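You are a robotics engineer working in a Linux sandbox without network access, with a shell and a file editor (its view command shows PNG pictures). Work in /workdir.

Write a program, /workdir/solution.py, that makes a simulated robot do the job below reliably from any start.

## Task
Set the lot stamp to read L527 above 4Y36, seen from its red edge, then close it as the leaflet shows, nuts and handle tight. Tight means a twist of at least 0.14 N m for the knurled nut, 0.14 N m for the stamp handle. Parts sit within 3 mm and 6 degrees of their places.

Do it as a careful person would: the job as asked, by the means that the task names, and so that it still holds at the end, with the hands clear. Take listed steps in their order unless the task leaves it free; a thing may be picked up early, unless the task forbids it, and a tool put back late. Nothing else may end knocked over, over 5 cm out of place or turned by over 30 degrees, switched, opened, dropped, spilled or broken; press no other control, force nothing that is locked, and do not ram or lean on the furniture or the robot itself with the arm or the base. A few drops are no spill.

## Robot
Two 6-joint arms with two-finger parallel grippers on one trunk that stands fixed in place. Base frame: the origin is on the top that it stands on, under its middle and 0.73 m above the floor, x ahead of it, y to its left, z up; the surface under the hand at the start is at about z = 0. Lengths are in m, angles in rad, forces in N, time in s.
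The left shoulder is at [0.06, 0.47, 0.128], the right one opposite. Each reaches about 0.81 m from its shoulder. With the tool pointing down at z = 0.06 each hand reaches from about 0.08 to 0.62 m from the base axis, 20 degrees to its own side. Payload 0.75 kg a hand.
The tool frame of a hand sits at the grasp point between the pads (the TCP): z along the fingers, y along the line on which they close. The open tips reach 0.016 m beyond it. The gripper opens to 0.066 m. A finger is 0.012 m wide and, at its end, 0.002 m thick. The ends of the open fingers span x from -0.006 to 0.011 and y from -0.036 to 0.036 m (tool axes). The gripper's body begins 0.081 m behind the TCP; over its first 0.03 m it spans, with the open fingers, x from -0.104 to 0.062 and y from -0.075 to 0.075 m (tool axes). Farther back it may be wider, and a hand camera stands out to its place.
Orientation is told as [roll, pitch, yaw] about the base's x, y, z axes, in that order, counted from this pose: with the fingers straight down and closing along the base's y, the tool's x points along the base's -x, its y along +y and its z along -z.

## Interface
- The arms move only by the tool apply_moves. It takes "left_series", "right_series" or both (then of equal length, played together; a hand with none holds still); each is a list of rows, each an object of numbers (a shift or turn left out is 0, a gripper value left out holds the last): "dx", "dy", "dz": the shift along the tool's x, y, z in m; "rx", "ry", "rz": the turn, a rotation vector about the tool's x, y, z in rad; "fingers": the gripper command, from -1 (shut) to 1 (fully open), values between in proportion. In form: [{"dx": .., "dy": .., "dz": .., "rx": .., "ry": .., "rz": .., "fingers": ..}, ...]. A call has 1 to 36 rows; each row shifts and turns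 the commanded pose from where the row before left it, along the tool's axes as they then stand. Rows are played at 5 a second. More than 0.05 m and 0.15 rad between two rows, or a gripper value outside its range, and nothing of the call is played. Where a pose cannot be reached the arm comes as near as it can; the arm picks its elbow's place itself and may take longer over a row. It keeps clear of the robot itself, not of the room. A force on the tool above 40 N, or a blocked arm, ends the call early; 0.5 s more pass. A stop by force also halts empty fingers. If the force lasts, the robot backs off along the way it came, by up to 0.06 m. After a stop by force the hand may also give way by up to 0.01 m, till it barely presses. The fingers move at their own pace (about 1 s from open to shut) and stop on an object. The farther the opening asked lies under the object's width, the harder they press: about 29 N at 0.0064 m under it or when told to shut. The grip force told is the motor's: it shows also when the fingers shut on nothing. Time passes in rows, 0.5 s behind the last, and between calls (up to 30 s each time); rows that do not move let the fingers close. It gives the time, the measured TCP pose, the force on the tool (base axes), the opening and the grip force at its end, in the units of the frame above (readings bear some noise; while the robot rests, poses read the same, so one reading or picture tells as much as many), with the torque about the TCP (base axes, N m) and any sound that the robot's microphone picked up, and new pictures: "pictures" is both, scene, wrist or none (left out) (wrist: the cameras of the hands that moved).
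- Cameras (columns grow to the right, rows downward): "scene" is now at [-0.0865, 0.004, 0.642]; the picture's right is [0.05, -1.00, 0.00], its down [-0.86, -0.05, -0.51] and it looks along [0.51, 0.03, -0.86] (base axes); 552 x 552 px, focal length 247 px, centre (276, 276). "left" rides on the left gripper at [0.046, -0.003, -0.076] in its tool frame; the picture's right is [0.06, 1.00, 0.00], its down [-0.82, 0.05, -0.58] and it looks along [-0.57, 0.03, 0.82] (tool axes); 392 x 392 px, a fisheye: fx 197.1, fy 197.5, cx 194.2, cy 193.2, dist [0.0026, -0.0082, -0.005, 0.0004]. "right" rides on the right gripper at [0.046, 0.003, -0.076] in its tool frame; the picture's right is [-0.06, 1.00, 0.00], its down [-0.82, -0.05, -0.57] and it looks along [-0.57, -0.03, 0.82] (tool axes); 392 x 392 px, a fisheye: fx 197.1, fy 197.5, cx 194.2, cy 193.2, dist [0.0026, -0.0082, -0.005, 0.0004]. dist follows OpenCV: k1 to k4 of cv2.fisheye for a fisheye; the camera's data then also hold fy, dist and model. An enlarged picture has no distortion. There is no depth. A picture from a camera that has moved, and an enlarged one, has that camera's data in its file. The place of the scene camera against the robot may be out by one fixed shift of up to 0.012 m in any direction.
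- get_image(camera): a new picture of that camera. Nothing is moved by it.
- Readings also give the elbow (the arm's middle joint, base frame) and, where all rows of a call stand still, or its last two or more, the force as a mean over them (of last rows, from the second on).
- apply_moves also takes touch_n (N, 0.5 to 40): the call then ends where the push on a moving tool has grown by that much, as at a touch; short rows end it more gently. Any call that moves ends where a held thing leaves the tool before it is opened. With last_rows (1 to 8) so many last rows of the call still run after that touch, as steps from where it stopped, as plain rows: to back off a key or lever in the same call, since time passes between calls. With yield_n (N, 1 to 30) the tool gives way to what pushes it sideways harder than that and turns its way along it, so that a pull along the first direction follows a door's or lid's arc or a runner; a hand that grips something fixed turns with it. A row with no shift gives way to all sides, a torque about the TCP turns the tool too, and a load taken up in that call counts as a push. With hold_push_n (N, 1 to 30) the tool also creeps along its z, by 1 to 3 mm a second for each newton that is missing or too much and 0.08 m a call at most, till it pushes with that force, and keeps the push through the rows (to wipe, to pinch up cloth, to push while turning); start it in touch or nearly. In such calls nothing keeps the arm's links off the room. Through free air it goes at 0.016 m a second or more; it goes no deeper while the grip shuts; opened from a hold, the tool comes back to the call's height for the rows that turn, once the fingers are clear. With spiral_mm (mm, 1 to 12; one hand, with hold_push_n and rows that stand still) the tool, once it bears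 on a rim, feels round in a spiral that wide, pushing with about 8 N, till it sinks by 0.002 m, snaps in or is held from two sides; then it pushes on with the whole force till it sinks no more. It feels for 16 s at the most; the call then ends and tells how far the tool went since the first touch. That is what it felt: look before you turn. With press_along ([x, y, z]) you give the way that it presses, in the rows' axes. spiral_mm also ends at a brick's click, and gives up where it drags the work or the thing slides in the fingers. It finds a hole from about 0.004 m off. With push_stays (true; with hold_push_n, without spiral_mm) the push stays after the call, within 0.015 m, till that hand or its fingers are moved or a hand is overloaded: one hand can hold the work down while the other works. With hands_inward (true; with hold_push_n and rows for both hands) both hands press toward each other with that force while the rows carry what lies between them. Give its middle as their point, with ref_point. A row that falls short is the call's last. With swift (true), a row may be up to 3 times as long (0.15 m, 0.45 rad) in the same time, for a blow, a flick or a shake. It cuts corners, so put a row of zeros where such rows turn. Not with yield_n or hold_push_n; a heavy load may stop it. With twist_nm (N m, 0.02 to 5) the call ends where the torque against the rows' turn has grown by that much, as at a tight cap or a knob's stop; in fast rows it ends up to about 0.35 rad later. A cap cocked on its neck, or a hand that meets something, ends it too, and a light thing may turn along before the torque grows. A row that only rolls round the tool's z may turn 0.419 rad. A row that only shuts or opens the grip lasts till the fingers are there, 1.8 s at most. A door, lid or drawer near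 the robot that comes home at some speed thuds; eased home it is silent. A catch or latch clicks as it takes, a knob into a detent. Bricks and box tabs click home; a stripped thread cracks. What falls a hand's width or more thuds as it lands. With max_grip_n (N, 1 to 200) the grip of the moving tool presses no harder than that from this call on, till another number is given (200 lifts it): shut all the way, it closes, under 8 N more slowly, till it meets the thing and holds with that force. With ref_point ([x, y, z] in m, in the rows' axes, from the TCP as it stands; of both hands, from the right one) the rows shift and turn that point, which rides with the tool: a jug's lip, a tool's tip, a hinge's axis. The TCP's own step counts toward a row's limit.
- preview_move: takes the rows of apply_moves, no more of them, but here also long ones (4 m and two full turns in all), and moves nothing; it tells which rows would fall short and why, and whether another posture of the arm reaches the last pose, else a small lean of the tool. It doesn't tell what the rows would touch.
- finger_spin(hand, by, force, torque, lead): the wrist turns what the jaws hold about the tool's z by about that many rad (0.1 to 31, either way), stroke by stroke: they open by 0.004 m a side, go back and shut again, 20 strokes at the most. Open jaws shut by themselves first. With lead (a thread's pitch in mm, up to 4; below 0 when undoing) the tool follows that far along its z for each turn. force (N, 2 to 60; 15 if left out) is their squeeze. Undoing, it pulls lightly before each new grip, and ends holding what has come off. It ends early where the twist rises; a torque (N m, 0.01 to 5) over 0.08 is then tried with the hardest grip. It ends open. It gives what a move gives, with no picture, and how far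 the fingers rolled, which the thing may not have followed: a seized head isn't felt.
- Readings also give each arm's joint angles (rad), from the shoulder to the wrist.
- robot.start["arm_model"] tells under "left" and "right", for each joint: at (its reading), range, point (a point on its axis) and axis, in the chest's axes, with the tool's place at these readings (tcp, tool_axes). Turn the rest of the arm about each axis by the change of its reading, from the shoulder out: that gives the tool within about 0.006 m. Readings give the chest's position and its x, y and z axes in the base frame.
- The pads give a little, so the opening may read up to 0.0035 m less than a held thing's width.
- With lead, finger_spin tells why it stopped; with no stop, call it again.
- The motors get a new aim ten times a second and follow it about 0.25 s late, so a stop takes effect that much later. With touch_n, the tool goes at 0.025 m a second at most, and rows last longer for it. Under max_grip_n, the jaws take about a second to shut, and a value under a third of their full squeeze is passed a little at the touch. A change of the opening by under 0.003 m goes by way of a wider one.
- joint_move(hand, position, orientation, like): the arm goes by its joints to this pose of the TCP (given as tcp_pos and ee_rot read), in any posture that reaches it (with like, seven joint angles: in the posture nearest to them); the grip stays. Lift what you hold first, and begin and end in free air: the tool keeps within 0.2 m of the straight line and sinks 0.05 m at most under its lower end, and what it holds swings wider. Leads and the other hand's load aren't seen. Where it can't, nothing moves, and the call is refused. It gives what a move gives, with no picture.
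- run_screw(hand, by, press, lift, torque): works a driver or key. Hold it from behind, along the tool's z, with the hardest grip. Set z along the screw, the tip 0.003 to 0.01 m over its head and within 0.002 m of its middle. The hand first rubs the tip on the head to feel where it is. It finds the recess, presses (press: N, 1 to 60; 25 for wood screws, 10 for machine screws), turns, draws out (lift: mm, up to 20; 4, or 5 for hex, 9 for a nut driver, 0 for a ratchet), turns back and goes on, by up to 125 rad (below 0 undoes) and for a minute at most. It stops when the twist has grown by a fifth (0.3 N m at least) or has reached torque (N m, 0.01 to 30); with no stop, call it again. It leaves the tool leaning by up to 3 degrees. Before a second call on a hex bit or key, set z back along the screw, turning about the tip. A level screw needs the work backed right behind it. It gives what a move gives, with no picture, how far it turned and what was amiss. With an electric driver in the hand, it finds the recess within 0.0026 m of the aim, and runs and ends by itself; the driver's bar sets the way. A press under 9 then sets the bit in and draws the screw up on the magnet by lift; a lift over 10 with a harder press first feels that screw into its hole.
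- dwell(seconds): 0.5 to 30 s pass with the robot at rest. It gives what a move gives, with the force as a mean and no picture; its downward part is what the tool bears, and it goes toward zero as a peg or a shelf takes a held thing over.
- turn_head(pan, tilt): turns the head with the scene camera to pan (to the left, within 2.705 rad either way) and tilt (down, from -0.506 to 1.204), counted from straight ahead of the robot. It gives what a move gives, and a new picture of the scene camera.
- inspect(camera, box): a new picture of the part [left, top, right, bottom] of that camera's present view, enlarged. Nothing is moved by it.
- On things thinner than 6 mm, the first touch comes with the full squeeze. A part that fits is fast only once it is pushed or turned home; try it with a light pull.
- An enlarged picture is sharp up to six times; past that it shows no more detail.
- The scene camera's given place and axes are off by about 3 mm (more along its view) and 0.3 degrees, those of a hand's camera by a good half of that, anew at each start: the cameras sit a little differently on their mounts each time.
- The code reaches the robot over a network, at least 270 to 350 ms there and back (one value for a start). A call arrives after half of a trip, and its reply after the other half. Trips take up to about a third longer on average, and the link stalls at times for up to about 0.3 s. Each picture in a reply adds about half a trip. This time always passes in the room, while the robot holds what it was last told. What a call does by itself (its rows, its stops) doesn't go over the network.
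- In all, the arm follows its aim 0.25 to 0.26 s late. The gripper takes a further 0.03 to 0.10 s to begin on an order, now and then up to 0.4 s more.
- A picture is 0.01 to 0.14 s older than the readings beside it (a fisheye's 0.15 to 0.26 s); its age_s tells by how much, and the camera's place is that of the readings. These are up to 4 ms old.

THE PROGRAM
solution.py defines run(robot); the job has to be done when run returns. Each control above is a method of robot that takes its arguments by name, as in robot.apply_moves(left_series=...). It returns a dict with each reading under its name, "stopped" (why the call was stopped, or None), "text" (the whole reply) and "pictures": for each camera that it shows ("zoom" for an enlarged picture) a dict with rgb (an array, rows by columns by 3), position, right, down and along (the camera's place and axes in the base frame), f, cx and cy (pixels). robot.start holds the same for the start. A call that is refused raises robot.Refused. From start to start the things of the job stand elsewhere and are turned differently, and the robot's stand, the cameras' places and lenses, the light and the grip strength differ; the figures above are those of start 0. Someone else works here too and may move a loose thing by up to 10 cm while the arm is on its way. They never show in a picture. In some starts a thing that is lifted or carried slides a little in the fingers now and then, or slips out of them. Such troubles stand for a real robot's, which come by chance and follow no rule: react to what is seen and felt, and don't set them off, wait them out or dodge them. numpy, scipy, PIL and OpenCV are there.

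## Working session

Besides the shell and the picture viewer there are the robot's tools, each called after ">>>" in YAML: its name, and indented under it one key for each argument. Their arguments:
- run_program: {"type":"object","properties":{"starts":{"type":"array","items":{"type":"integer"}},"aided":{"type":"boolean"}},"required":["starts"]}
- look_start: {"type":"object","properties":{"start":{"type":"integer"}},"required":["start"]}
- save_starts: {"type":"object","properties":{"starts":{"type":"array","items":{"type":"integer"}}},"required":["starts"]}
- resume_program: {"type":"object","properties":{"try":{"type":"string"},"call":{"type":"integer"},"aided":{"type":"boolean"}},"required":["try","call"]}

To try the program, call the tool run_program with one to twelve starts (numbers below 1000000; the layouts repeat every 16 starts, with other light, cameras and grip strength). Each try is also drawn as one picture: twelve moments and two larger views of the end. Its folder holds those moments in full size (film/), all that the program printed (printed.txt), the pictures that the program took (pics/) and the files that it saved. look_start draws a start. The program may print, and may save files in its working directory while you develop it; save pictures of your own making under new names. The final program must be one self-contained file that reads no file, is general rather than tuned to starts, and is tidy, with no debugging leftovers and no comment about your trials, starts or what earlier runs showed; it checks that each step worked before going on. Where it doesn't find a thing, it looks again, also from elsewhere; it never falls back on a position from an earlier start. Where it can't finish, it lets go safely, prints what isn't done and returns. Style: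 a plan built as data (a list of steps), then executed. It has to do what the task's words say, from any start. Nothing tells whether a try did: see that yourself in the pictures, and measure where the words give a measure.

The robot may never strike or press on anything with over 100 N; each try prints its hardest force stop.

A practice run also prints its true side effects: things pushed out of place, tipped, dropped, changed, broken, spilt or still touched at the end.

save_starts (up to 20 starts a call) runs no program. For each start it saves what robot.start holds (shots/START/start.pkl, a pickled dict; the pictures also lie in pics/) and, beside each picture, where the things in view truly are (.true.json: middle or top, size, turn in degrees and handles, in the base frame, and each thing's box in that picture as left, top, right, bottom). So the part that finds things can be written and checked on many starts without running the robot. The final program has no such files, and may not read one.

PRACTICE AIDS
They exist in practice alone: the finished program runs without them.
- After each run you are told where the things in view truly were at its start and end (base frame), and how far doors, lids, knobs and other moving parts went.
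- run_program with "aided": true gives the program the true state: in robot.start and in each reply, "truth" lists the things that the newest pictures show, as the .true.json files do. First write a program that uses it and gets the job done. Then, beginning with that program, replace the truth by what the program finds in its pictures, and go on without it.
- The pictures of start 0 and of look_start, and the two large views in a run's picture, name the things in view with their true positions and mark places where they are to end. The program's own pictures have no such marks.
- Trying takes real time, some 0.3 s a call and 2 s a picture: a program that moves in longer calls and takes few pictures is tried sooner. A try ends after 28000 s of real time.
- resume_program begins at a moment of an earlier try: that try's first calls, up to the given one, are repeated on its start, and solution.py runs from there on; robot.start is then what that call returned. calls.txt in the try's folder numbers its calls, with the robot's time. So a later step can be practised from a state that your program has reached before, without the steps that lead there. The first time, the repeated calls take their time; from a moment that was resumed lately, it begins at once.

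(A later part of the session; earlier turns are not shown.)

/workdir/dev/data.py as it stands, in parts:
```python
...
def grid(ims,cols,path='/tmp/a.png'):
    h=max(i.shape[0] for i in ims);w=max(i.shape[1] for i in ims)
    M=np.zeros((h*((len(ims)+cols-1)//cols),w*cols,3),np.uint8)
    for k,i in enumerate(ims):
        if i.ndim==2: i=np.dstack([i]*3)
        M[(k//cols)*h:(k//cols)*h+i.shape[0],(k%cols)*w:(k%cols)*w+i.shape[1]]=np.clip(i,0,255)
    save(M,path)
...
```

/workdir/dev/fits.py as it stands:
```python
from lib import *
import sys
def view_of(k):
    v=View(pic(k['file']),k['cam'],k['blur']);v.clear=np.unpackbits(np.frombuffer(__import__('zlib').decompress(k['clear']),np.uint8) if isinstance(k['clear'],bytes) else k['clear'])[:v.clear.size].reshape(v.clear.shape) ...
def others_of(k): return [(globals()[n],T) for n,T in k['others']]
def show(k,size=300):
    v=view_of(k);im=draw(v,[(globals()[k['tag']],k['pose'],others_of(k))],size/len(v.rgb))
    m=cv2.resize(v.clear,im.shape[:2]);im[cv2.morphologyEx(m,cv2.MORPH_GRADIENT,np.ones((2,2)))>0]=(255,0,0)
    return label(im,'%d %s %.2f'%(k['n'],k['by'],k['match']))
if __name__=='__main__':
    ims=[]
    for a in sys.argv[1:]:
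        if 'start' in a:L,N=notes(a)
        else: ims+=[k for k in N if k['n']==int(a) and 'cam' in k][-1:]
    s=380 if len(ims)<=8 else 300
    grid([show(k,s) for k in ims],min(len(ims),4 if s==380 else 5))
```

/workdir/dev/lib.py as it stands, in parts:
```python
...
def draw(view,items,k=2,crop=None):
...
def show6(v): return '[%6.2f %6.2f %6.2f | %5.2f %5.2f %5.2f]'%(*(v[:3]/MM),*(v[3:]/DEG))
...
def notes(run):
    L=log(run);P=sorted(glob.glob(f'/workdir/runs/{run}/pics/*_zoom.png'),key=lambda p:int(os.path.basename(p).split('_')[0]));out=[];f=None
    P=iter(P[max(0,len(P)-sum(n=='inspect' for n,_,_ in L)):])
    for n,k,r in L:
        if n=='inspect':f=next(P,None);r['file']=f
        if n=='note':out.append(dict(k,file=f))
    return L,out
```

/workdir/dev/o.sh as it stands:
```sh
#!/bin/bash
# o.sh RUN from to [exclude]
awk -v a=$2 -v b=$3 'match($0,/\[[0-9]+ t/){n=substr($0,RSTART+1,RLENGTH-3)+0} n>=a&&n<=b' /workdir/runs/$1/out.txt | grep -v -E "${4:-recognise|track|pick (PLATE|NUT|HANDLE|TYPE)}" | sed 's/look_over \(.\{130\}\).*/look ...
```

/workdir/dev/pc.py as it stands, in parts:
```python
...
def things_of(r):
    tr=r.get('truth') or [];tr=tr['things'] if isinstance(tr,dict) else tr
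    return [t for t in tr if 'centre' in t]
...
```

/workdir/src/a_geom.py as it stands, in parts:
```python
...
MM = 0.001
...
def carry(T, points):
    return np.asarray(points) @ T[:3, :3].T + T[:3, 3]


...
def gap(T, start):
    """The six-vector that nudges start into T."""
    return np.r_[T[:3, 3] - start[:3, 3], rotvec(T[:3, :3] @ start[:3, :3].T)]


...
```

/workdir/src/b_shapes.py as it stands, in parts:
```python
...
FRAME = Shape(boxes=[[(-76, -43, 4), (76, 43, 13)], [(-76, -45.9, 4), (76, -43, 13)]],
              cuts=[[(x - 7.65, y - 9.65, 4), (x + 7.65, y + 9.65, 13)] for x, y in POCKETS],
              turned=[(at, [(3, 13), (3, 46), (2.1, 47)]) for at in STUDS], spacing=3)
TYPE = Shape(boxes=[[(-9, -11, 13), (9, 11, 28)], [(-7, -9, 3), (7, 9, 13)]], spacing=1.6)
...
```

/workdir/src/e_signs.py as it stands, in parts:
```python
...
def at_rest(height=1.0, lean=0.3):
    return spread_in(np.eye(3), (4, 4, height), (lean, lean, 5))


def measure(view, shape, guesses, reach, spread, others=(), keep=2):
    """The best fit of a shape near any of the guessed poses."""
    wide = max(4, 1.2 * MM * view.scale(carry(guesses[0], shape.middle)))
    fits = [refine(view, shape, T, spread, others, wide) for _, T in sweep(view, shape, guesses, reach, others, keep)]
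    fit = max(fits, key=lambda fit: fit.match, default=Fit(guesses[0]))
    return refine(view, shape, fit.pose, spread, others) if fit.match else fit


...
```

```bash
cd /workdir/runs && ../dev/o.sh 018_start67 390 1154 "recognise|pick (PLATE|NUT)|stroke True roll 2.[56]|aim|take|track NUT m0.[5-9]" | cut -c1-135
```

```text
[390] sits TYPE m0.97 n69 [-0.01 -0.27 0.82 | -0.07 -0.04 -0.45]
[390] sits True type 6 true six type [426.  56.  15.] y-61 t0
== [390] put on the back plate cpu 56
[393] scout right back plate [ 456. -203.   24.] y84 t1 true stamp bac [ 447. -208.   24.] y84 t0
[393] first_leg back plate [ 456. -203.   24.] y84 t1 right c4.0 side 8 lean 14,15 [0.15 0.12]
[406] pick o25.2 F[-0.1 -1.3 -8.3] M0.00[-0.50 0.05 -0.66 | -0.16 0.02 0.13]
Could not put on the back plate: the right arm stopped in row 13 (right hand): the held thing left the tool
[430] look_over frame [431.  96.  26.] y-61 t0; back plate [ 426. -152.   27.] y89 t0; handle [ 472. -399.   29.] y0 t0; nut [ 125. -25
[432] scout right back plate [ 434. -146.   24.] y89 t1 true stamp bac [ 425. -151.   24.] y89 t0
[432] first_leg back plate [ 434. -146.   24.] y89 t1 right c4.5 side 8 lean 15,15 [0.15 0.12]
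[442] pick o25.2 F[ 0.1 -1.2 -8.2] M0.04[0.66 0.01 -0.63 | 0.04 0.12 0.36]
[444] examine_held PLATE m0.75 n171 [0.20 0.83 0.60 | 0.21 0.02 -0.07]
[449] set_down done
[449] first_leg back plate [145. 120.  16.] y-150 t0 left c0.5 side 8 lean 0,0 FIT
[460] pick o25.2 F[ 0.  -0.5 -8.1] M0.04[-1.57 0.03 -1.08 | -0.11 -0.02 0.30]
[462] examine_held PLATE m0.69 n239 [-0.94 -0.71 0.29 | 0.13 -0.46 0.17]
[463] examine_stamp FRAME m0.42 n332 [-1.14 0.06 1.22 | 0.03 -0.12 -0.01]
[474] push_home back plate False [0.05 -0.45 17.47 | -0.08 0.41 0.11] o25.2 F[-0.2  0.5  0.7] M0.02
[484] push_home back plate True [-0.26 -0.84 6.62 | 1.01 0.72 -0.18] o25.5 F[-10.1  12.2   0.5] M-0.02
[488] sits PLATE m0.83 n267 [-0.68 -0.21 1.11 | -0.77 -0.45 0.42]
[488] sits True back plate true stamp bac [428.  96.  45.] y-61 t0
== [488] run down the first nut cpu 75
[490] scout left nut [224.   7.   8.] y-0 t0  [223.   8.   7.] y169 t0
[490] first_leg nut [224.   7.   8.] y-0 t0 left c0.1 side 8 lean 0,0 FIT
[500] pick o21.0 F[ 0.2  0.3 -5.4] M0.00[-0.44 -0.04 -0.26 | 0.27 -0.22 0.35]
Could not run down the first nut: the left arm stopped in row 9 (left hand): the held thing left the tool
[524] look_over frame [431. 100.  26.] y-61 t0; handle [ 472. -399.   29.] y0 t0; nut [ 125. -259.    7.] y-0 t0; nut [201. -32.   6.] 
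[526] scout right nut [209. -27.   4.] y0 t1  [200. -31.   7.] y126 t180
[526] first_leg nut [209. -27.   4.] y0 t1 left c4.2 side 3 lean 1,0 FIT
[540] pick o19.5 F[-0.1  0.  -6. ] M0.03[0.20 0.06 0.92 | -0.43 0.40 -0.02]
[542] examine_held NUT m0.78 n61 [-0.14 -0.15 -0.19 | -0.45 -0.15 0.00]
[543] examine_stamp PLATE m0.83 n123 [-1.98 -4.07 1.51 | -0.00 -0.04 -0.02]
[544] sight STUD m0.54 n82 [0.08 0.78 -0.01 | -0.00 -0.01 -0.00]
[549] push_home nut True [0.11 0.14 4.76 | 0.79 0.68 0.10] o19.5 F[-6.5  5.8  1.6] M0.01
[553] examine_stamp PLATE m0.79 n144 [0.36 -0.45 1.61 | 0.02 -0.03 0.13]
[554] sits NUT m0.37 n86 [-1.40 1.91 -0.88 | 0.43 -0.27 0.00]
[554] sits True nut  [398. 151.  42.] y126 t180
[556] track NUT m0.47 n86 [0.08 -0.26 -5.33 | 0.00 0.01 0.01]
[596] stroke False roll -2.59 left 3.52 z 30.8 o20.7 F[ 1.6 -2.4  3.9] M-0.03  [399. 151.  40.] y-38 t179
[597] stroke True roll -2.61 left 3.52 z 30.8 o20.7 F[ 6.8 -7.4  5.1] M-0.02  [399. 151.  41.] y-37 t178
[623] track NUT m0.48 n53 [0.15 0.23 1.07 | -0.02 -0.01 -0.05]
[650] stroke True roll -2.22 left 0.15 z 29.4 o21.0 F[-10.    5.8   8.3] M0.00  [401. 153.  41.] y-139 t178
== [654] run down the second nut cpu 88
[658] scout right nut [ 133. -253.    7.] y0 t0  [ 124. -257.    7.] y47 t0
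[658] first_leg nut [ 133. -253.    7.] y0 t0 right c9.0 side 8 lean 0,0 [0.26 0.  ]
[670] pick o20.4 F[-0.9  0.8 -8. ] M-0.04[-0.67 -0.01 -0.01 | 0.07 0.02 -0.06]
[672] examine_held NUT m0.89 n64 [0.08 0.36 -0.44 | 0.29 0.01 0.00]
[677] set_down done
[677] first_leg nut [265.   0.   6.] y0 t0 left c6.0 side 8 lean 15,15 FIT
[690] pick o19.8 F[ 0.4 -0.4 -7.5] M0.01[0.31 -0.05 1.33 | 0.32 -0.25 -0.12]
[692] examine_held NUT m0.77 n72 [-0.54 0.51 0.17 | 0.21 0.04 0.00]
[693] examine_stamp PLATE m0.37 n90 [1.55 -1.18 -0.02 | 0.00 -0.01 -1.25]
Could not run down the second nut: the back plate is not where it was.
[701] set_down done
[719] look_over frame [434. 100.  26.] y-63 t0; handle [ 472. -399.   29.] y0 t0; nut [268.  -3.   7.] y0 t0; type 8 [386. 346.  24.] y
[721] scout right nut [273.   2.   6.] y-0 t0  [265.  -2.   7.] y53 t0
[721] first_leg nut [273.   2.   6.] y-0 t0 left c6.2 side 8 lean 15,15 FIT
[732] pick o19.5 F[ 0.  -1.4 -4.9] M0.04[-0.81 0.02 -0.16 | -0.22 -0.10 -0.21]
[734] examine_held NUT m0.77 n68 [-2.41 1.34 -0.04 | 0.28 -0.00 -0.00]
[735] examine_stamp PLATE m0.36 n166 [-1.16 -3.42 0.92 | 0.01 -0.10 1.60]
Could not run down the second nut: the back plate is not where it was.
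[743] set_down done
[763] look_over frame [432. 102.  26.] y-62 t0; handle [ 472. -399.   29.] y0 t0; nut [265.  -1.   7.] y0 t0; type 8 [386. 346.  24.] y
[766] scout right nut [271.   4.   6.] y0 t0  [263.   0.   7.] y143 t0
[766] first_leg nut [271.   4.   6.] y0 t0 left c6.2 side 8 lean 15,15 FIT
Could not run down the second nut: the nut is not where it was.
[794] look_over frame [434. 100.  26.] y-63 t0; handle [ 472. -399.   29.] y-0 t0; nut [322. -30.   7.] y-0 t0; type 8 [386. 346.  24.]
[797] scout right nut [328. -25.   6.] y-0 t0  [319. -29.   7.] y143 t0
[797] first_leg nut [328. -25.   6.] y-0 t0 left c6.1 side 8 lean 15,15 FIT
[809] pick o19.5 F[ 0.  -0.6 -4.9] M0.01[-0.31 0.03 -0.41 | -0.18 -0.02 0.12]
[811] examine_held NUT m0.79 n68 [-1.31 0.53 -0.15 | -0.09 0.08 0.00]
[812] examine_stamp PLATE m0.35 n164 [-1.31 -3.19 0.62 | 0.00 -0.06 1.62]
Could not run down the second nut: the back plate is not where it was.
[820] set_down done
[838] look_over frame [434. 100.  26.] y-63 t0; handle [ 472. -399.   29.] y0 t0; nut [267.  -4.   7.] y-0 t0; type 8 [386. 346.  24.] 
[840] scout right nut [273.   1.   6.] y0 t1  [265.  -3.   7.] y143 t0
[840] first_leg nut [273.   1.   6.] y0 t1 left c7.1 side 8 lean 14,15 FIT
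[852] pick o20.7 F[-0.3  0.4 -5. ] M-0.01[-0.63 -0.02 -0.06 | 0.18 0.22 -0.05]
[854] examine_held NUT m0.78 n59 [0.24 -0.50 0.47 | -0.83 -0.47 0.01]
[855] examine_stamp PLATE m0.57 n103 [-4.13 -5.36 1.01 | -0.03 0.01 -0.38]
[856] sight STUD m0.81 n76 [1.63 1.96 -0.00 | -0.01 0.00 -0.00]
[862] push_home nut False [0.49 -0.71 11.83 | 0.62 0.61 -0.06] o20.7 F[-8.4  7.8 -0.6] M0.01
[871] push_home nut False [0.66 -0.22 12.22 | 0.02 -0.84 -0.39] o20.7 F[ 2.7 -2.5  3.4] M0.02
[874] examine_held NUT m0.81 n59 [-0.00 -0.01 -0.01 | -0.14 -0.02 0.00]
[875] examine_stamp PLATE m0.57 n105 [-0.28 0.16 1.08 | 0.02 -0.01 0.07]
[876] sight STUD m0.82 n78 [1.81 1.83 0.01 | -0.02 -0.01 -0.00]
[880] push_home nut False [0.50 -0.54 8.32 | 0.15 0.45 -0.14] o20.7 F[-10.3  11.    6.5] M0.02
[892] push_home nut False [0.32 -0.13 14.12 | 0.14 0.46 0.37] o20.7 F[-10.7  10.1   3.5] M0.00
[895] examine_held NUT m0.81 n58 [0.08 -0.03 -0.12 | -0.88 -0.07 0.01]
[896] examine_stamp PLATE m0.87 n97 [-0.39 0.80 1.86 | -0.06 -0.02 -0.08]
[897] sight STUD m0.79 n80 [0.01 0.75 -0.00 | -0.01 -0.01 0.00]
[907] push_home nut True [1.24 -0.60 6.94 | 0.03 0.67 -0.05] o20.4 F[ 1. -1.  9.] M-0.05
[911] examine_stamp PLATE m0.81 n152 [0.23 0.18 2.04 | -0.03 -0.06 -0.05]
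[912] sits NUT m0.83 n80 [-0.15 0.76 0.94 | 0.12 0.55 -0.01]
[912] sits True nut  [456.  43.  47.] y-108 t0
[931] stroke False roll -2.31 left 5.13 z 40.1 o19.5 F[ 10.1 -11.4   8.5] M-0.02  [455.  43.  47.] y-71 t0
[932] stroke True roll -2.61 left 5.17 z 40.2 o19.5 F[ 14.3 -13.4   0.7] M0.01  [456.  43.  47.] y-54 t0
Could not run down the second nut: the fingers did not close on the nut.
[986] look_over frame [436.  96.  26.] y-62 t0; handle [ 472. -399.   29.] y0 t0; type 8 [386. 346.  24.] y-90 t0; type M [300. 406.  2
[996] stroke False roll -2.19 left 3.73 z 40.2 o21.0 F[-9.1  7.8 -0.6] M-0.02  [464.  39.  45.] y30 t0
[997] stroke True roll -2.60 left 3.80 z 40.3 o21.0 F[ 5.6 -5.1 -7.5] M-0.07  [462.  40.  49.] y53 t2
[1006] stroke True roll -1.57 left 3.64 z 40.1 o21.0 F[ 5.5 -6.4 -1.5] M0.07  [458.  39.  46.] y-7 t1
[1015] stroke True roll -1.57 left 3.47 z 39.8 o19.5 F[-11.6  11.2  -0.1] M0.05  [458.  38.  45.] y-69 t0
[1024] stroke True roll -1.57 left 3.31 z 39.7 o19.5 F[-10.6  11.4  -0.3] M0.03  [455.  37.  45.] y-117 t0
[1033] stroke True roll -1.57 left 3.14 z 39.5 o19.5 F[-0.6  0.4 -0.1] M0.04  [451.  37.  45.] y-162 t1
[1042] stroke True roll -1.57 left 2.98 z 39.3 o20.7 F[-5.5  5.2 -1. ] M-0.01  [449.  36.  44.] y142 t0
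[1051] stroke True roll -1.57 left 3.14 z 39.6 o21.0 F[ 5.3 -6.1  6. ] M0.02  [449.  36.  44.] y82 t0
Could not run down the second nut: the fingers did not close on the nut.
[1084] look_over frame [429.  96.  26.] y-68 t0; handle [ 472. -399.   29.] y-0 t0; type 8 [386. 346.  24.] y-90 t0; type M [300. 406. 
[1094] stroke False roll -2.08 left 3.06 z 39.2 o19.5 F[-11.4  13.6  -1.2] M-0.05  [449.  36.  44.] y49 t0
[1095] stroke True roll -2.60 left 3.15 z 39.3 o19.8 F[ -7.2   9.9 -10.4] M-0.02  [448.  36.  48.] y79 t2
Could not run down the second nut: the fingers did not close on the nut.
[1127] look_over frame [428.  95.  26.] y-69 t0; handle [ 472. -399.   29.] y-0 t0; type 8 [386. 346.  24.] y-90 t0; type M [300. 406. 
[1137] stroke False roll -1.84 left 3.03 z 39.1 o19.5 F[ 10.2 -11.5   7.9] M-0.04  [447.  34.  44.] y35 t0
[1138] stroke True roll -2.61 left 3.15 z 39.3 o19.5 F[ 11.2 -12.5  -5.6] M-0.05  [447.  34.  44.] y79 t0
Could not run down the second nut: the fingers did not close on the nut.
Not done: run down the second nut; tighten the first nut; tighten the second nut; run down the handle; tighten the handle
```

```bash
cd /workdir/dev && python3 fits.py 018_start67 490 526 530 542 693 735 855 896; python3 - <<'EOF'
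from pc import *
L=log('018_start64')
print([t for t in things_of(L[-8][2]) if 'nut' in t['name']][:1])
tr=L[-8][2]['truth'];print(tr.keys() if isinstance(tr,dict) else '')
EOF
```

```text
[{'name': 'knurled nut', 'centre': [0.358, -0.072, 0.041], 'size': [0.022, 0.022, 0.013], 'yaw': 117.0, 'tilt': 0, 'foot_top_z': [0.034, 0.048]}]
```

View /tmp/a.png

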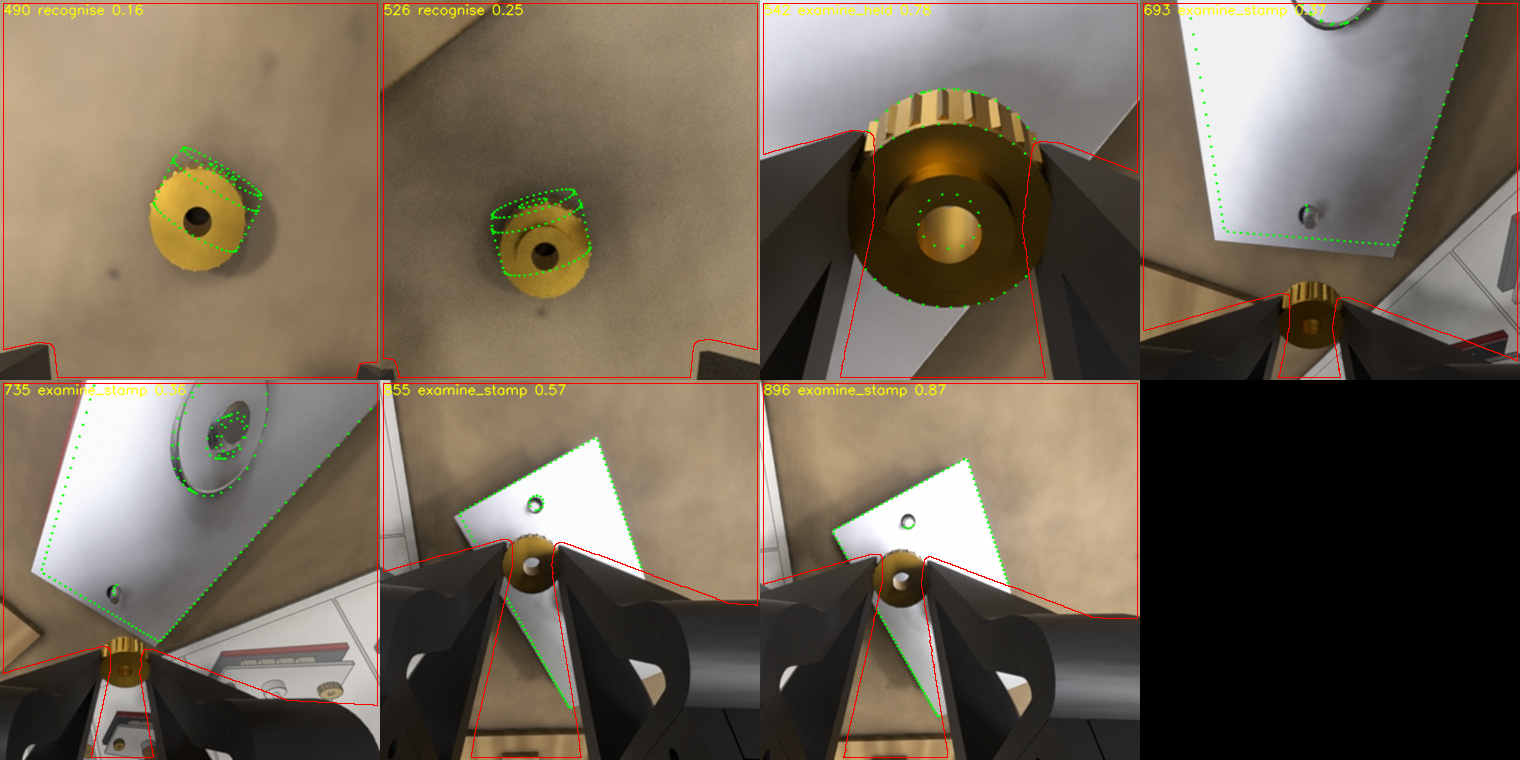

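```bash
cd /workdir/dev && python3 pc.py 018_start67 486 900 plate | awk '{k=$(NF-1) $NF $(NF-2)} k!=p{print} {p=k}' | cut -c1-130 | grep " y" | head -30; ./o.sh 018_start67 554 654 "recognise|take" | cut -c1-120 | head -20
```

```text
486 2 pad [429.5  95.3  50.7] roll -1.30 o37.5 M0.00 [-1.  2. -0.] [428.  96.  45.] y-61 t0 
501 19 pad [278.8  36.1  86.9] roll -0.20 o0.0 M-0.05 [-5.  8. -2.] [428.  96.  45.] y-61 t0 : the held thing left 
502 5 pad [277.4  34.4  87.8] roll -0.20 o0.0 M0.03 [-3.  8. -1.] [428.  96.  45.] y-61 t0 
561 2 pad [399.  152.1  42.5] roll -2.60 o35.7 M0.05 [-7.  7.  4.] [428.  96.  45.] y-60 t0 
562 2 pad [399.7 152.3  42.3] roll -2.59 o19.5 M0.06 [-6.  8.  4.] [428.  96.  45.] y-61 t0 
571 2 pad [398.8 150.5  41.8] roll -2.60 o34.8 M-0.06 [-1. -3. 13.] [429.  98.  46.] y-61 t1 
572 2 pad [398.8 150.5  41.9] roll -2.60 o34.8 M0.05 [-8.  2.  8.] [429.  98.  46.] y-61 t2 
573 2 pad [400.9 152.4  42.1] roll -2.60 o21.0 M-0.04 [-6.  3.  7.] [428.  98.  46.] y-61 t1 
574 36 pad [399.9 150.7  42. ] roll 1.94 o21.0 M0.03 [ 5. -6.  5.] [427.  97.  47.] y-61 t2 
578 36 pad [399.2 150.8  42.3] roll -2.02 o35.7 M-0.08 [ 1. -7.  3.] [429.  98.  45.] y-61 t0 
581 2 pad [399.3 149.7  42. ] roll -2.60 o34.8 M-0.03 [-8.  4. 10.] [429.  98.  45.] y-61 t1 
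582 2 pad [400.4 153.   42.1] roll -2.60 o35.7 M0.04 [ 6. -9.  4.] [429.  98.  45.] y-61 t0 
583 2 pad [399.9 154.5  41.4] roll -2.60 o35.7 M0.05 [-7.  7.  9.] [429.  99.  47.] y-61 t3 
584 2 pad [400.7 154.   41.5] roll -2.60 o19.8 M0.00 [-5.  7.  9.] [428.  98.  48.] y-60 t4 
585 36 pad [398.9 149.8  41.7] roll 1.94 o19.5 M0.11 [ 7. -4.  8.] [427.  98.  47.] y-61 t2 
589 36 pad [397.9 149.4  42.3] roll -2.02 o35.7 M-0.04 [ 4. -9.  6.] [429.  98.  45.] y-61 t0 
592 2 pad [397.4 148.5  42.3] roll -2.60 o34.2 M-0.09 [-10.   0.  13.] [429.  98.  45.] y-61 t1 
593 2 pad [397.6 148.5  42.1] roll -2.60 o33.9 M-0.13 [-4. -7. 19.] [429.  98.  46.] y-61 t1 
595 2 pad [401.5 151.8  41.2] roll -2.60 o20.7 M-0.07 [  4. -10.  14.] [429.  99.  47.] y-61 t3 
596 36 pad [401.4 151.4  41.2] roll -2.59 o20.7 M-0.03 [ 2. -2.  4.] [428.  99.  49.] y-61 t5 : the torque grew by t
597 3 pad [401.4 151.6  41.5] roll -2.61 o20.7 M-0.02 [ 7. -7.  5.] [429.  98.  47.] y-61 t2 
599 2 pad [403.8 153.1  42. ] roll -2.61 o35.4 M0.03 [ 4. -2.  3.] [428.  98.  46.] y-61 t1 
600 3 pad [403.  153.3  41.9] roll -2.61 o35.4 M0.02 [-5.  6.  6.] [427.  98.  46.] y-61 t2 
603 2 pad [403.  153.2  41. ] roll -2.61 o35.4 M0.09 [ 5. -4. 15.] [427.  98.  47.] y-61 t4 
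604 2 pad [403.  153.1  40.9] roll -2.61 o35.4 M0.06 [ 4. -3. 14.] [427.  98.  48.] y-61 t4 
605 2 pad [401.3 153.3  40.9] roll -2.61 o20.7 M0.05 [-2.  1. 12.] [427.  98.  48.] y-61 t5 
606 36 pad [399.5 149.9  42. ] roll 1.81 o19.5 M0.02 [ 3. -7.  4.] [427.  98.  47.] y-61 t2 
614 2 pad [402.4 153.7  41.3] roll -2.61 o35.4 M0.03 [ 2. -2. 13.] [429.  99.  47.] y-61 t3 
616 2 pad [401.9 152.7  40.7] roll -2.61 o21.0 M-0.01 [ 3. -4. 15.] [428.  99.  48.] y-61 t5 
617 36 pad [398.8 149.7  41.9] roll 1.80 o19.5 M0.08 [ 5. -8.  5.] [427.  98.  47.] y-61 t2 
[554] sits NUT m0.37 n86 [-1.40 1.91 -0.88 | 0.43 -0.27 0.00]
[554] sits True nut  [398. 151.  42.] y126 t180
[556] track NUT m0.47 n86 [0.08 -0.26 -5.33 | 0.00 0.01 0.01]
[558] track NUT m0.72 n61 [-1.06 1.96 -3.53 | -0.01 -0.00 -0.02]
[564] stroke True roll 2.60 left 5.17 z 30.3 o19.5 F[ 6.2 -7.   2.3] M0.03  [399. 151.  41.] y-170 t180
[569] track NUT m0.71 n55 [0.39 0.09 0.74 | -0.01 -0.00 -0.02]
[575] stroke True roll 2.59 left 4.35 z 30.2 o21.0 F[ 2.5 -6.   4.9] M0.07  [399. 151.  41.] y-107 t179
[580] track NUT m0.75 n55 [-0.46 0.20 1.12 | -0.02 -0.01 -0.04]
[586] stroke True roll 2.59 left 3.52 z 30.5 o19.5 F[ 1.6 -5.8  8. ] M0.04  [399. 151.  41.] y-35 t180
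[591] track NUT m0.67 n56 [0.52 -0.55 0.27 | -0.01 -0.01 -0.02]
[596] stroke False roll -2.59 left 3.52 z 30.8 o20.7 F[ 1.6 -2.4  3.9] M-0.03  [399. 151.  40.] y-38 t179
[597] stroke True roll -2.61 left 3.52 z 30.8 o20.7 F[ 6.8 -7.4  5.1] M-0.02  [399. 151.  41.] y-37 t178
[601] track NUT m0.59 n53 [-0.42 1.08 -1.00 | -0.02 -0.01 -0.05]
[607] stroke True roll 2.59 left 2.69 z 29.0 o19.5 F[  1.1 -10.1   5.3] M-0.05  [400. 152.  41.] y14 t180
[612] track NUT m0.51 n51 [0.41 0.43 0.07 | -0.02 -0.01 -0.04]
[618] stroke True roll 2.59 left 1.87 z 28.2 o19.5 F[-2.3 -7.5  4.7] M0.01  [400. 152.  41.] y102 t179
[623] track NUT m0.48 n53 [0.15 0.23 1.07 | -0.02 -0.01 -0.05]
[629] stroke True roll 2.59 left 1.04 z 28.4 o21.0 F[ 1.3 -7.9  3.5] M0.10  [400. 152.  41.] y163 t179
[634] track NUT m0.64 n61 [0.41 -1.19 2.33 | -0.02 -0.00 -0.03]
[640] stroke True roll 2.59 left 0.21 z 30.0 o19.5 F[ 0.1 -7.8  3.3] M-0.01  [401. 152.  42.] y-125 t177
```

```bash
cd /workdir/dev && grep -B3 -A1 "Could not proofread" ../runs/018_start75/out.txt | head -12 | cut -c1-140;  grep -B3 "Could not proofread" ../runs/018_start76/out.txt | head -9 | cut -c1-140; grep -B3 "Could not proofread" ../runs/018_start69/out.txt | cut -c1-140
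```

```text
    [399 t750] examine_stamp FRAME m0.76 n365 [-0.20 -0.04 -2.39 | 0.07 0.15 -0.02]
    [400 t750] sits TYPE m0.89 n70 [-0.58 -1.20 -1.88 | -0.28 -0.45 0.04]
   [400 t750] sits False type 7 true seven typ [147. 136.  15.] y161 t0
Could not proofread the types: the type 7 does not sit right.
   [425 t771] look_over frame [186. 145.  26.] y161 t0; back plate [408.  50.  12.] y129 t0; handle [ 481. -212.   37.] y-10 t0; nut [ 241. 
--
    [437 t804] examine_stamp FRAME m0.76 n366 [0.02 -0.15 -2.26 | 0.09 0.16 -0.02]
    [438 t804] sits TYPE m0.92 n74 [-0.57 -1.20 -1.66 | -0.33 -0.34 -0.07]
   [438 t804] sits False type 7 true seven typ [147. 136.  15.] y161 t0
Could not proofread the types: the type 7 does not sit right.
   [465 t836] look_over frame [186. 145.  26.] y161 t0; back plate [408.  50.  12.] y129 t0; handle [ 481. -212.   37.] y-0 t0; nut [ 241. -
--
    [745 t1177] examine_stamp FRAME m0.69 n359 [0.04 -0.04 -2.11 | -0.01 0.08 0.00]
    [746 t1177] sits TYPE m0.82 n74 [-0.22 -1.63 -1.51 | -0.83 -0.35 0.18]
   [746 t1177] sits False type 6 true six type [191.  23.  15.] y-154 t0
Could not proofread the types: the type 6 does not sit right.
--
    [815 t1314] examine_stamp FRAME m0.76 n472 [0.07 -0.00 -2.20 | 0.03 0.13 0.02]
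    [816 t1314] sits TYPE m0.00 n0 [0.00 0.00 0.00 | 0.00 0.00 0.00]
   [816 t1314] sits False type 4 true four type [253.  54.  15.] y-154 t0
Could not proofread the types: the type 4 does not sit right.
    [417 t771] examine_stamp FRAME m0.67 n360 [0.12 0.02 0.98 | 0.13 -0.01 0.02]
    [418 t771] sits TYPE m0.75 n91 [-0.66 0.50 0.49 | 1.10 -0.17 -0.12]
   [418 t771] sits False type 4 true four type [119. -69.  15.] y-28 t0
Could not proofread the types: the type 4 does not sit right.
```

```bash
cd /workdir/dev && python3 fits.py 018_start75 399 400 018_start76 746 816 018_start69 418 018_start76 72 73 && ./o.sh 018_start76 20 250 "recognise|take|aim" | cut -c1-120 | head -70
```

```text
== [22] calibrate the nearer arm cpu 13
[25] calibrate FRAME m0.72 n670 [-6.85 -2.25 5.01 | -1.78 1.67 1.17]
[27] calibrate FRAME m0.67 n703 [-0.89 0.25 0.31 | 0.31 0.35 0.04]
[29] calibrate FRAME m0.79 n694 [0.73 -0.68 -0.39 | 0.14 -0.70 0.22]
[31] calibrate FRAME m0.78 n702 [-0.01 -0.89 0.72 | -0.14 -0.04 0.00]
[33] calibrate FRAME m0.77 n706 [0.68 -1.58 1.12 | 0.10 0.13 -0.09]
[35] calibrate FRAME m0.82 n677 [0.54 -0.04 0.07 | 0.08 -0.18 0.03]
[37] calibrate FRAME m0.74 n719 [0.00 -0.36 -0.06 | 0.43 -0.13 0.22]
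[39] calibrate FRAME m0.70 n694 [-0.09 -0.10 -0.63 | 0.71 0.44 0.06]
== [39] calibrate the other arm cpu 18
[43] calibrate FRAME m0.72 n703 [-0.78 -10.87 1.04 | 0.64 1.04 -5.38]
[45] calibrate FRAME m0.79 n665 [2.25 1.88 0.99 | -0.72 0.72 -0.13]
[47] calibrate FRAME m0.74 n722 [0.53 1.71 1.36 | -0.04 0.36 -0.06]
[49] calibrate FRAME m0.82 n663 [1.71 0.08 1.47 | -0.25 -0.39 0.09]
[51] calibrate FRAME m0.74 n727 [0.13 1.07 -1.18 | 0.24 0.00 0.00]
[53] calibrate FRAME m0.74 n720 [-0.20 0.83 0.98 | 0.24 0.02 -0.20]
[55] calibrate FRAME m0.82 n648 [-0.09 -0.44 0.11 | -0.53 -0.55 -0.11]
[57] calibrate FRAME m0.70 n687 [0.30 -0.12 -0.89 | -0.03 -1.72 0.14]
== [57] set the L cpu 24
[61] scout left type L [402.  53.  10.] y-84 t1 true letter l  [405.  54.  14.] y-84 t0
[61] first_leg type L [402.  53.  10.] y-84 t1 left c0.4 side 8 lean 1,0 FIT
[63] pick TYPE m0.90 n97 [0.29 0.58 0.68 | 0.03 0.01 0.17]
[65] pick TYPE m0.84 n99 [-0.15 0.01 -0.11 | 0.12 -0.03 0.01]
[73] pick o20.9 F[-0.1  1.  -4.7] M0.03[1.09 0.00 2.44 | -0.00 0.38 0.00]
[75] examine_held TYPE m0.75 n78 [1.12 1.54 -0.02 | 0.60 -0.77 0.19]
[76] examine_stamp FRAME m0.69 n389 [-1.96 -2.50 -2.47 | 0.00 0.02 -0.12]
[82] push_home type False [0.11 -0.22 11.19 | 0.64 0.22 0.14] o20.9 F[-2.9  4.9  5. ] M-0.01
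[89] push_home type False [0.13 -0.34 11.07 | -0.18 -0.05 -0.08] o20.9 F[-2.5  3.8  6.8] M0.01
[92] examine_held TYPE m0.78 n78 [0.06 0.00 -0.06 | 0.09 -0.18 0.09]
[93] examine_stamp FRAME m0.73 n376 [-0.21 0.01 -2.64 | -0.02 0.06 0.02]
[98] push_home type False [-0.11 -0.46 11.42 | 0.19 0.25 0.10] o20.9 F[0.8 0.  9.1] M-0.04
[111] push_home type False [0.07 -1.16 11.63 | 0.07 0.12 -0.01] o20.9 F[-1.1  2.1  6.7] M-0.03
[114] examine_held TYPE m0.79 n78 [0.03 -0.02 -0.00 | 0.01 -0.09 0.00]
[115] examine_stamp FRAME m0.73 n388 [-0.19 -0.01 -2.64 | -0.02 0.06 0.05]
[123] push_home type False [0.45 -1.53 11.22 | 0.17 0.07 0.05] o20.9 F[ 0.5 -2.3  7.3] M0.00
[135] push_home type False [0.90 -1.52 11.39 | 0.02 0.13 0.06] o20.9 F[ 2.  -5.  10.2] M0.00
[138] examine_held TYPE m0.79 n78 [-0.00 0.00 0.01 | 0.00 0.03 0.04]
[139] examine_stamp FRAME m0.73 n382 [0.08 0.18 -2.58 | -0.01 0.05 -0.08]
[147] push_home type False [0.20 -1.43 11.38 | 0.89 0.33 -0.06] o20.9 F[-4.9 10.6  3.7] M0.01
[151] push_home type False [-0.30 1.25 11.01 | 0.47 0.14 0.15] o20.9 F[-0.4  0.8  7.5] M0.02
[154] examine_held TYPE m0.78 n78 [0.00 -0.03 0.00 | -0.05 -0.00 0.02]
[155] examine_stamp FRAME m0.72 n388 [-0.02 -0.26 -2.62 | -0.01 0.06 0.05]
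[159] push_home type False [-0.34 -1.57 11.31 | 0.28 0.18 -0.09] o20.9 F[-4.9  9.5  3.5] M0.03
[163] push_home type False [-0.33 1.74 11.48 | 0.46 0.08 -0.17] o20.9 F[-2.3  3.3  5.7] M0.00
[166] examine_held TYPE m0.79 n78 [0.01 0.02 0.04 | 0.05 0.01 0.01]
[167] examine_stamp FRAME m0.55 n392 [1.60 0.58 -1.14 | -0.02 -0.01 -0.36]
[178] push_home type False [-0.82 0.91 8.09 | 0.50 -0.35 0.48] o20.9 F[-5.7 12.2  9.3] M0.09
[191] push_home type False [0.26 -1.42 9.76 | 0.16 -0.02 0.22] o20.9 F[-3.2  6.6  6.8] M0.02
[194] examine_held TYPE m0.77 n78 [-0.01 -0.03 -0.05 | -0.04 -0.03 0.02]
[195] examine_stamp FRAME m0.74 n388 [-1.56 -0.36 -2.53 | -0.01 0.07 0.29]
[203] push_home type False [-1.93 -0.91 11.22 | 0.19 0.11 -0.01] o20.9 F[-1.7  3.7  4.3] M0.01
[215] push_home type False [1.74 1.26 11.63 | 0.07 0.05 -0.58] o20.9 F[ 1.2 -2.6  2.9] M-0.03
[218] examine_held TYPE m0.77 n78 [0.02 0.03 0.05 | 0.04 -0.01 0.01]
[219] examine_stamp FRAME m0.75 n379 [0.11 -0.14 -2.55 | -0.00 0.05 -0.01]
[231] push_home type False [-0.24 -1.64 11.44 | 0.39 0.32 -0.15] o20.9 F[-4.  11.2  4.1] M0.02
[235] push_home type False [-0.78 0.90 11.22 | 0.43 0.09 0.00] o20.9 F[-1.   3.6  8.2] M-0.01
Could not set the L: the type L does not go in.
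[244] set_down done
```

View /tmp/a.png

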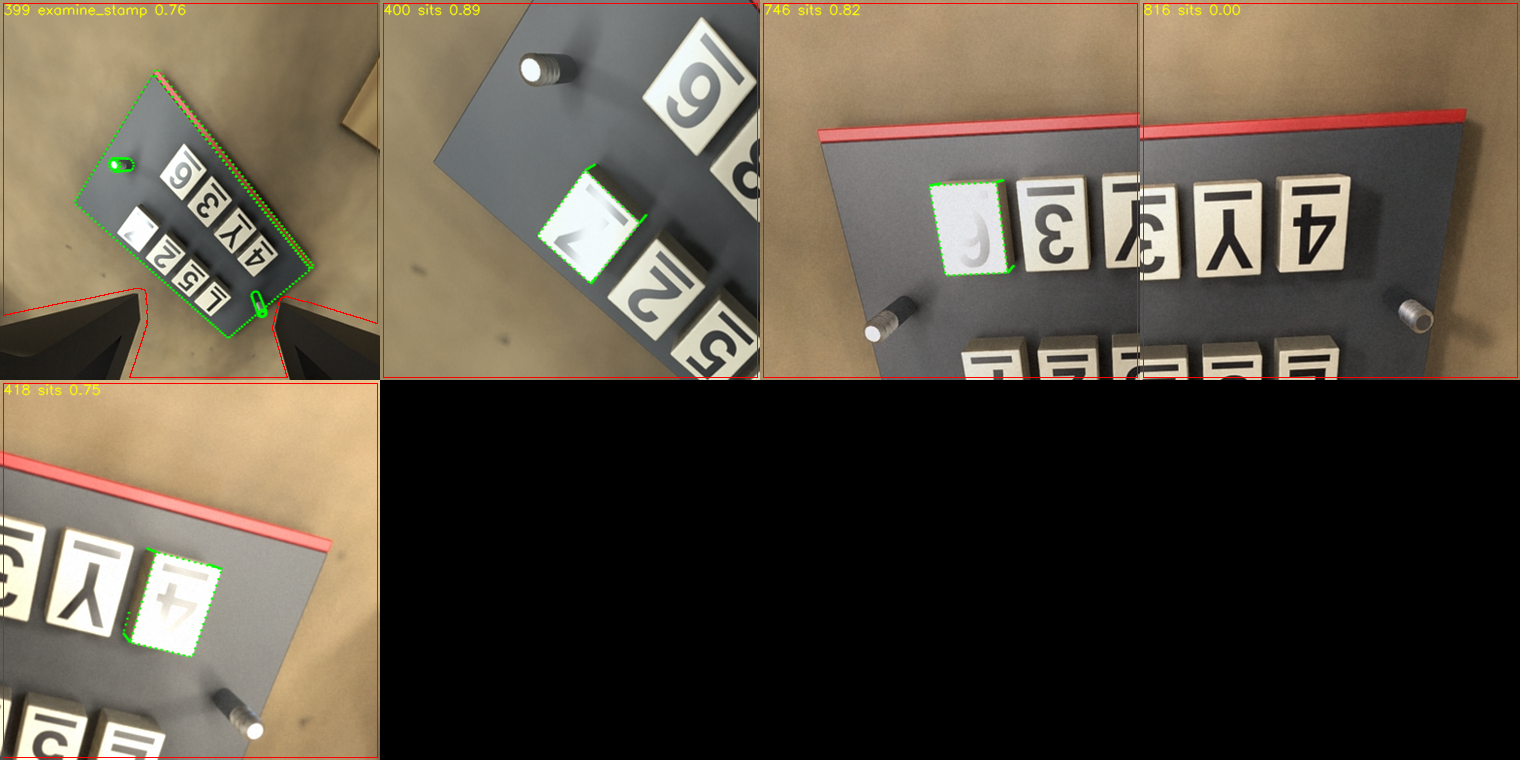

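```bash
cd /workdir/dev && python3 pc.py 018_start76 73 236 "letter l" | grep -E "^(74|81|82|88|89|97|98|110|111|122|123|134|135|146|150|158|162|176|177|178|189|202|214|230|234) " | cut -c1-120; grep -E "calibrate (left|right)" ../runs/018_start*/out.txt | cut -c1-200; python3 fits.py 018_start76 75 76 167 018_start70 $(grep -m1 examine_held ../runs/018_start70/out.txt | sed 's/^ *\[//; s/ .*//')
```

```text
74 21 pad [255.9  10.6  61. ] roll 1.52 o20.9 M0.04 [ 1. -2.  3.] [259.  10.  55.] y-154 t1 
81 1 pad [268.6  12.4  36.4] roll 1.54 o20.9 M0.03 [ 0. -3. -0.] [272.  12.  31.] y-154 t1 
82 5 pad [268.5  12.4  32.7] roll 1.54 o20.9 M-0.01 [-3.  5.  5.] [272.  12.  27.] y-154 t1 
88 1 pad [268.5  12.2  37. ] roll 1.54 o20.9 M-0.01 [ 1. -4.  0.] [272.  12.  31.] y-154 t1 
89 5 pad [268.4  12.7  32.6] roll 1.54 o20.9 M0.01 [-2.  4.  7.] [272.  12.  27.] y-154 t1 
97 1 pad [268.5  12.3  36.4] roll 1.54 o20.9 M-0.02 [ 2. -3.  1.] [272.  12.  31.] y-154 t1 
98 5 pad [268.1  12.5  32.8] roll 1.54 o20.9 M-0.04 [1. 0. 9.] [272.  12.  27.] y-154 t1 
110 1 pad [268.3  11.6  39.5] roll 1.54 o20.9 M-0.01 [-0.  1. -1.] [272.  11.  34.] y-154 t2 
111 5 pad [268.2  11.8  33. ] roll 1.54 o20.9 M-0.03 [-1.  2.  7.] [272.  11.  27.] y-154 t1 
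122 1 pad [268.7  11.6  40.6] roll 1.54 o20.9 M-0.03 [-3.  7. -3.] [272.  11.  35.] y-154 t1 
123 5 pad [268.4  11.4  32.6] roll 1.54 o20.9 M0.00 [ 0. -2.  7.] [272.  11.  27.] y-154 t1 
134 1 pad [269.1  11.9  40.8] roll 1.54 o20.9 M0.05 [-2.  2. -3.] [273.  11.  35.] y-154 t2 
135 5 pad [268.9  11.5  32.8] roll 1.54 o20.9 M0.00 [ 2. -5. 10.] [273.  11.  27.] y-154 t1 
146 1 pad [268.7  11.1  40. ] roll 1.54 o20.9 M0.01 [-2.  6. -1.] [272.  11.  34.] y-154 t1 
150 2 pad [267.9  13.   37.5] roll 1.54 o20.9 M-0.07 [  6. -13.  -1.] [271.  13.  32.] y-154 t1 
158 1 pad [267.7  11.4  36.4] roll 1.54 o20.9 M-0.05 [-2.  4. -2.] [271.  11.  31.] y-154 t1 
162 1 pad [268.2  13.4  36.4] roll 1.55 o20.9 M-0.02 [ 2. -7.  0.] [272.  13.  31.] y-154 t1 
176 1 pad [268.6  13.2  38.5] roll 1.55 o20.9 M-0.05 [ 2. -3. -1.] [272.  13.  33.] y-154 t1 
177 5 pad [268.4  14.   31.4] roll 1.55 o20.9 M0.06 [ 1. -2.  7.] [272.  14.  26.] y-154 t1 
178 5 pad [268.5  14.   30.9] roll 1.54 o20.9 M0.09 [-6. 12.  9.] [272.  14.  25.] y-154 t1 
189 1 pad [271.   11.8  39.9] roll 1.55 o20.9 M0.01 [ 1. -3. -2.] [275.  11.  34.] y-154 t1 
202 1 pad [267.2  11.6  38.6] roll 1.54 o20.9 M-0.06 [ 3. -5.  1.] [271.  11.  33.] y-154 t1 
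214 1 pad [269.8  13.1  38.1] roll 1.56 o20.9 M-0.03 [ 2. -5. -0.] [273.  13.  32.] y-155 t2 
230 1 pad [268.9  10.7  38.2] roll 1.54 o20.9 M-0.01 [ 1. -1. -0.] [272.  10.  32.] y-154 t1 
234 1 pad [267.5  13.6  36.1] roll 1.54 o20.9 M0.00 [-2.  5. -3.] [271.  13.  30.] y-154 t1 
```

View /tmp/a.png

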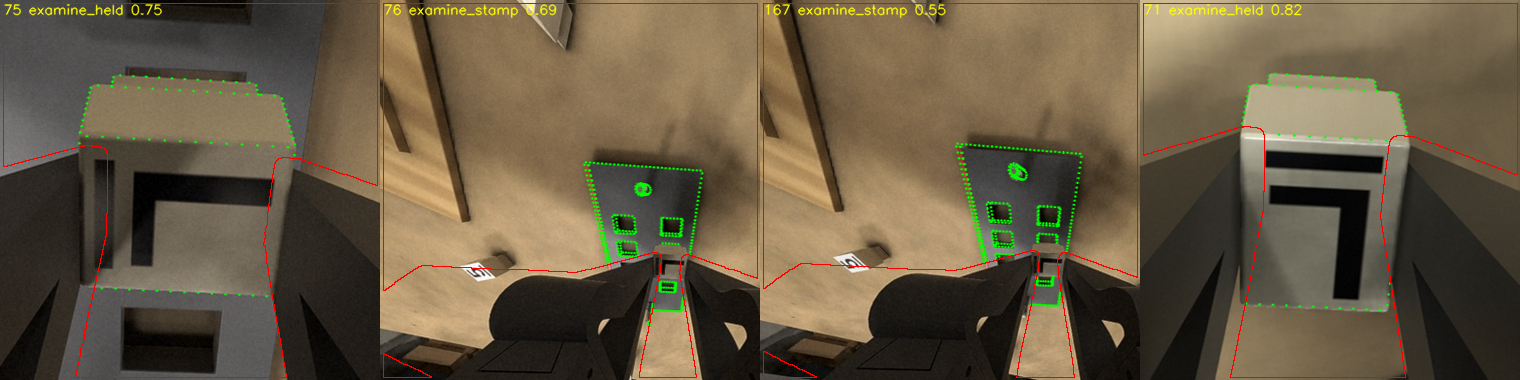

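```bash
cd /workdir/dev && cat > t40.py <<'EOF'
from fits import *
L,N=notes('018_start76')
k5,k6=[[k for k in N if k['n']==n and 'cam' in k][-1] for n in (75,76)]
v5,v6=view_of(k5),view_of(k6)
print(v5.f,v5.centre,v6.f,v6.centre,show6(gap(v5.camera,v6.camera)))
for sp in (at_rest(.6,.15),at_rest(3,.15),at_rest(3,2)):
    f=measure(v6,FRAME,k6['guesses'],.01,sp,others_of(k6));print(f.match,show6(gap(f.pose,k6['guesses'][0])),carry(f.pose,np.array([-34.5,22,13])*MM)/MM)
a=draw(v5,[(FRAME,k6['pose'],others_of(k6)),(TYPE,k5['pose'])],1.8)
b=draw(v6,[(FRAME,k6['pose'],others_of(k6)),(TYPE,k5['pose'])],4,(carry(k6['pose'],[0,0,.013]),95))
grid([a,b],2)
EOF
python3 t40.py
```

```text
871.7 [181.6 365. ] 138.9 [297.2 297.2] [  0.00  -0.00   0.20 | -0.02 -0.01 -0.00]
0.691647401184932 [ -1.96  -2.50  -2.47 |  0.00  0.02 -0.12] [269.88  14.64  10.51]
0.7132369286583716 [ -2.00  -2.42  -3.07 |  0.01  0.03 -0.05] [269.84  14.77   9.91]
0.7251091028307171 [ -2.08  -2.37  -3.11 |  0.31  0.37 -0.08] [269.84  14.74   9.6 ]
```

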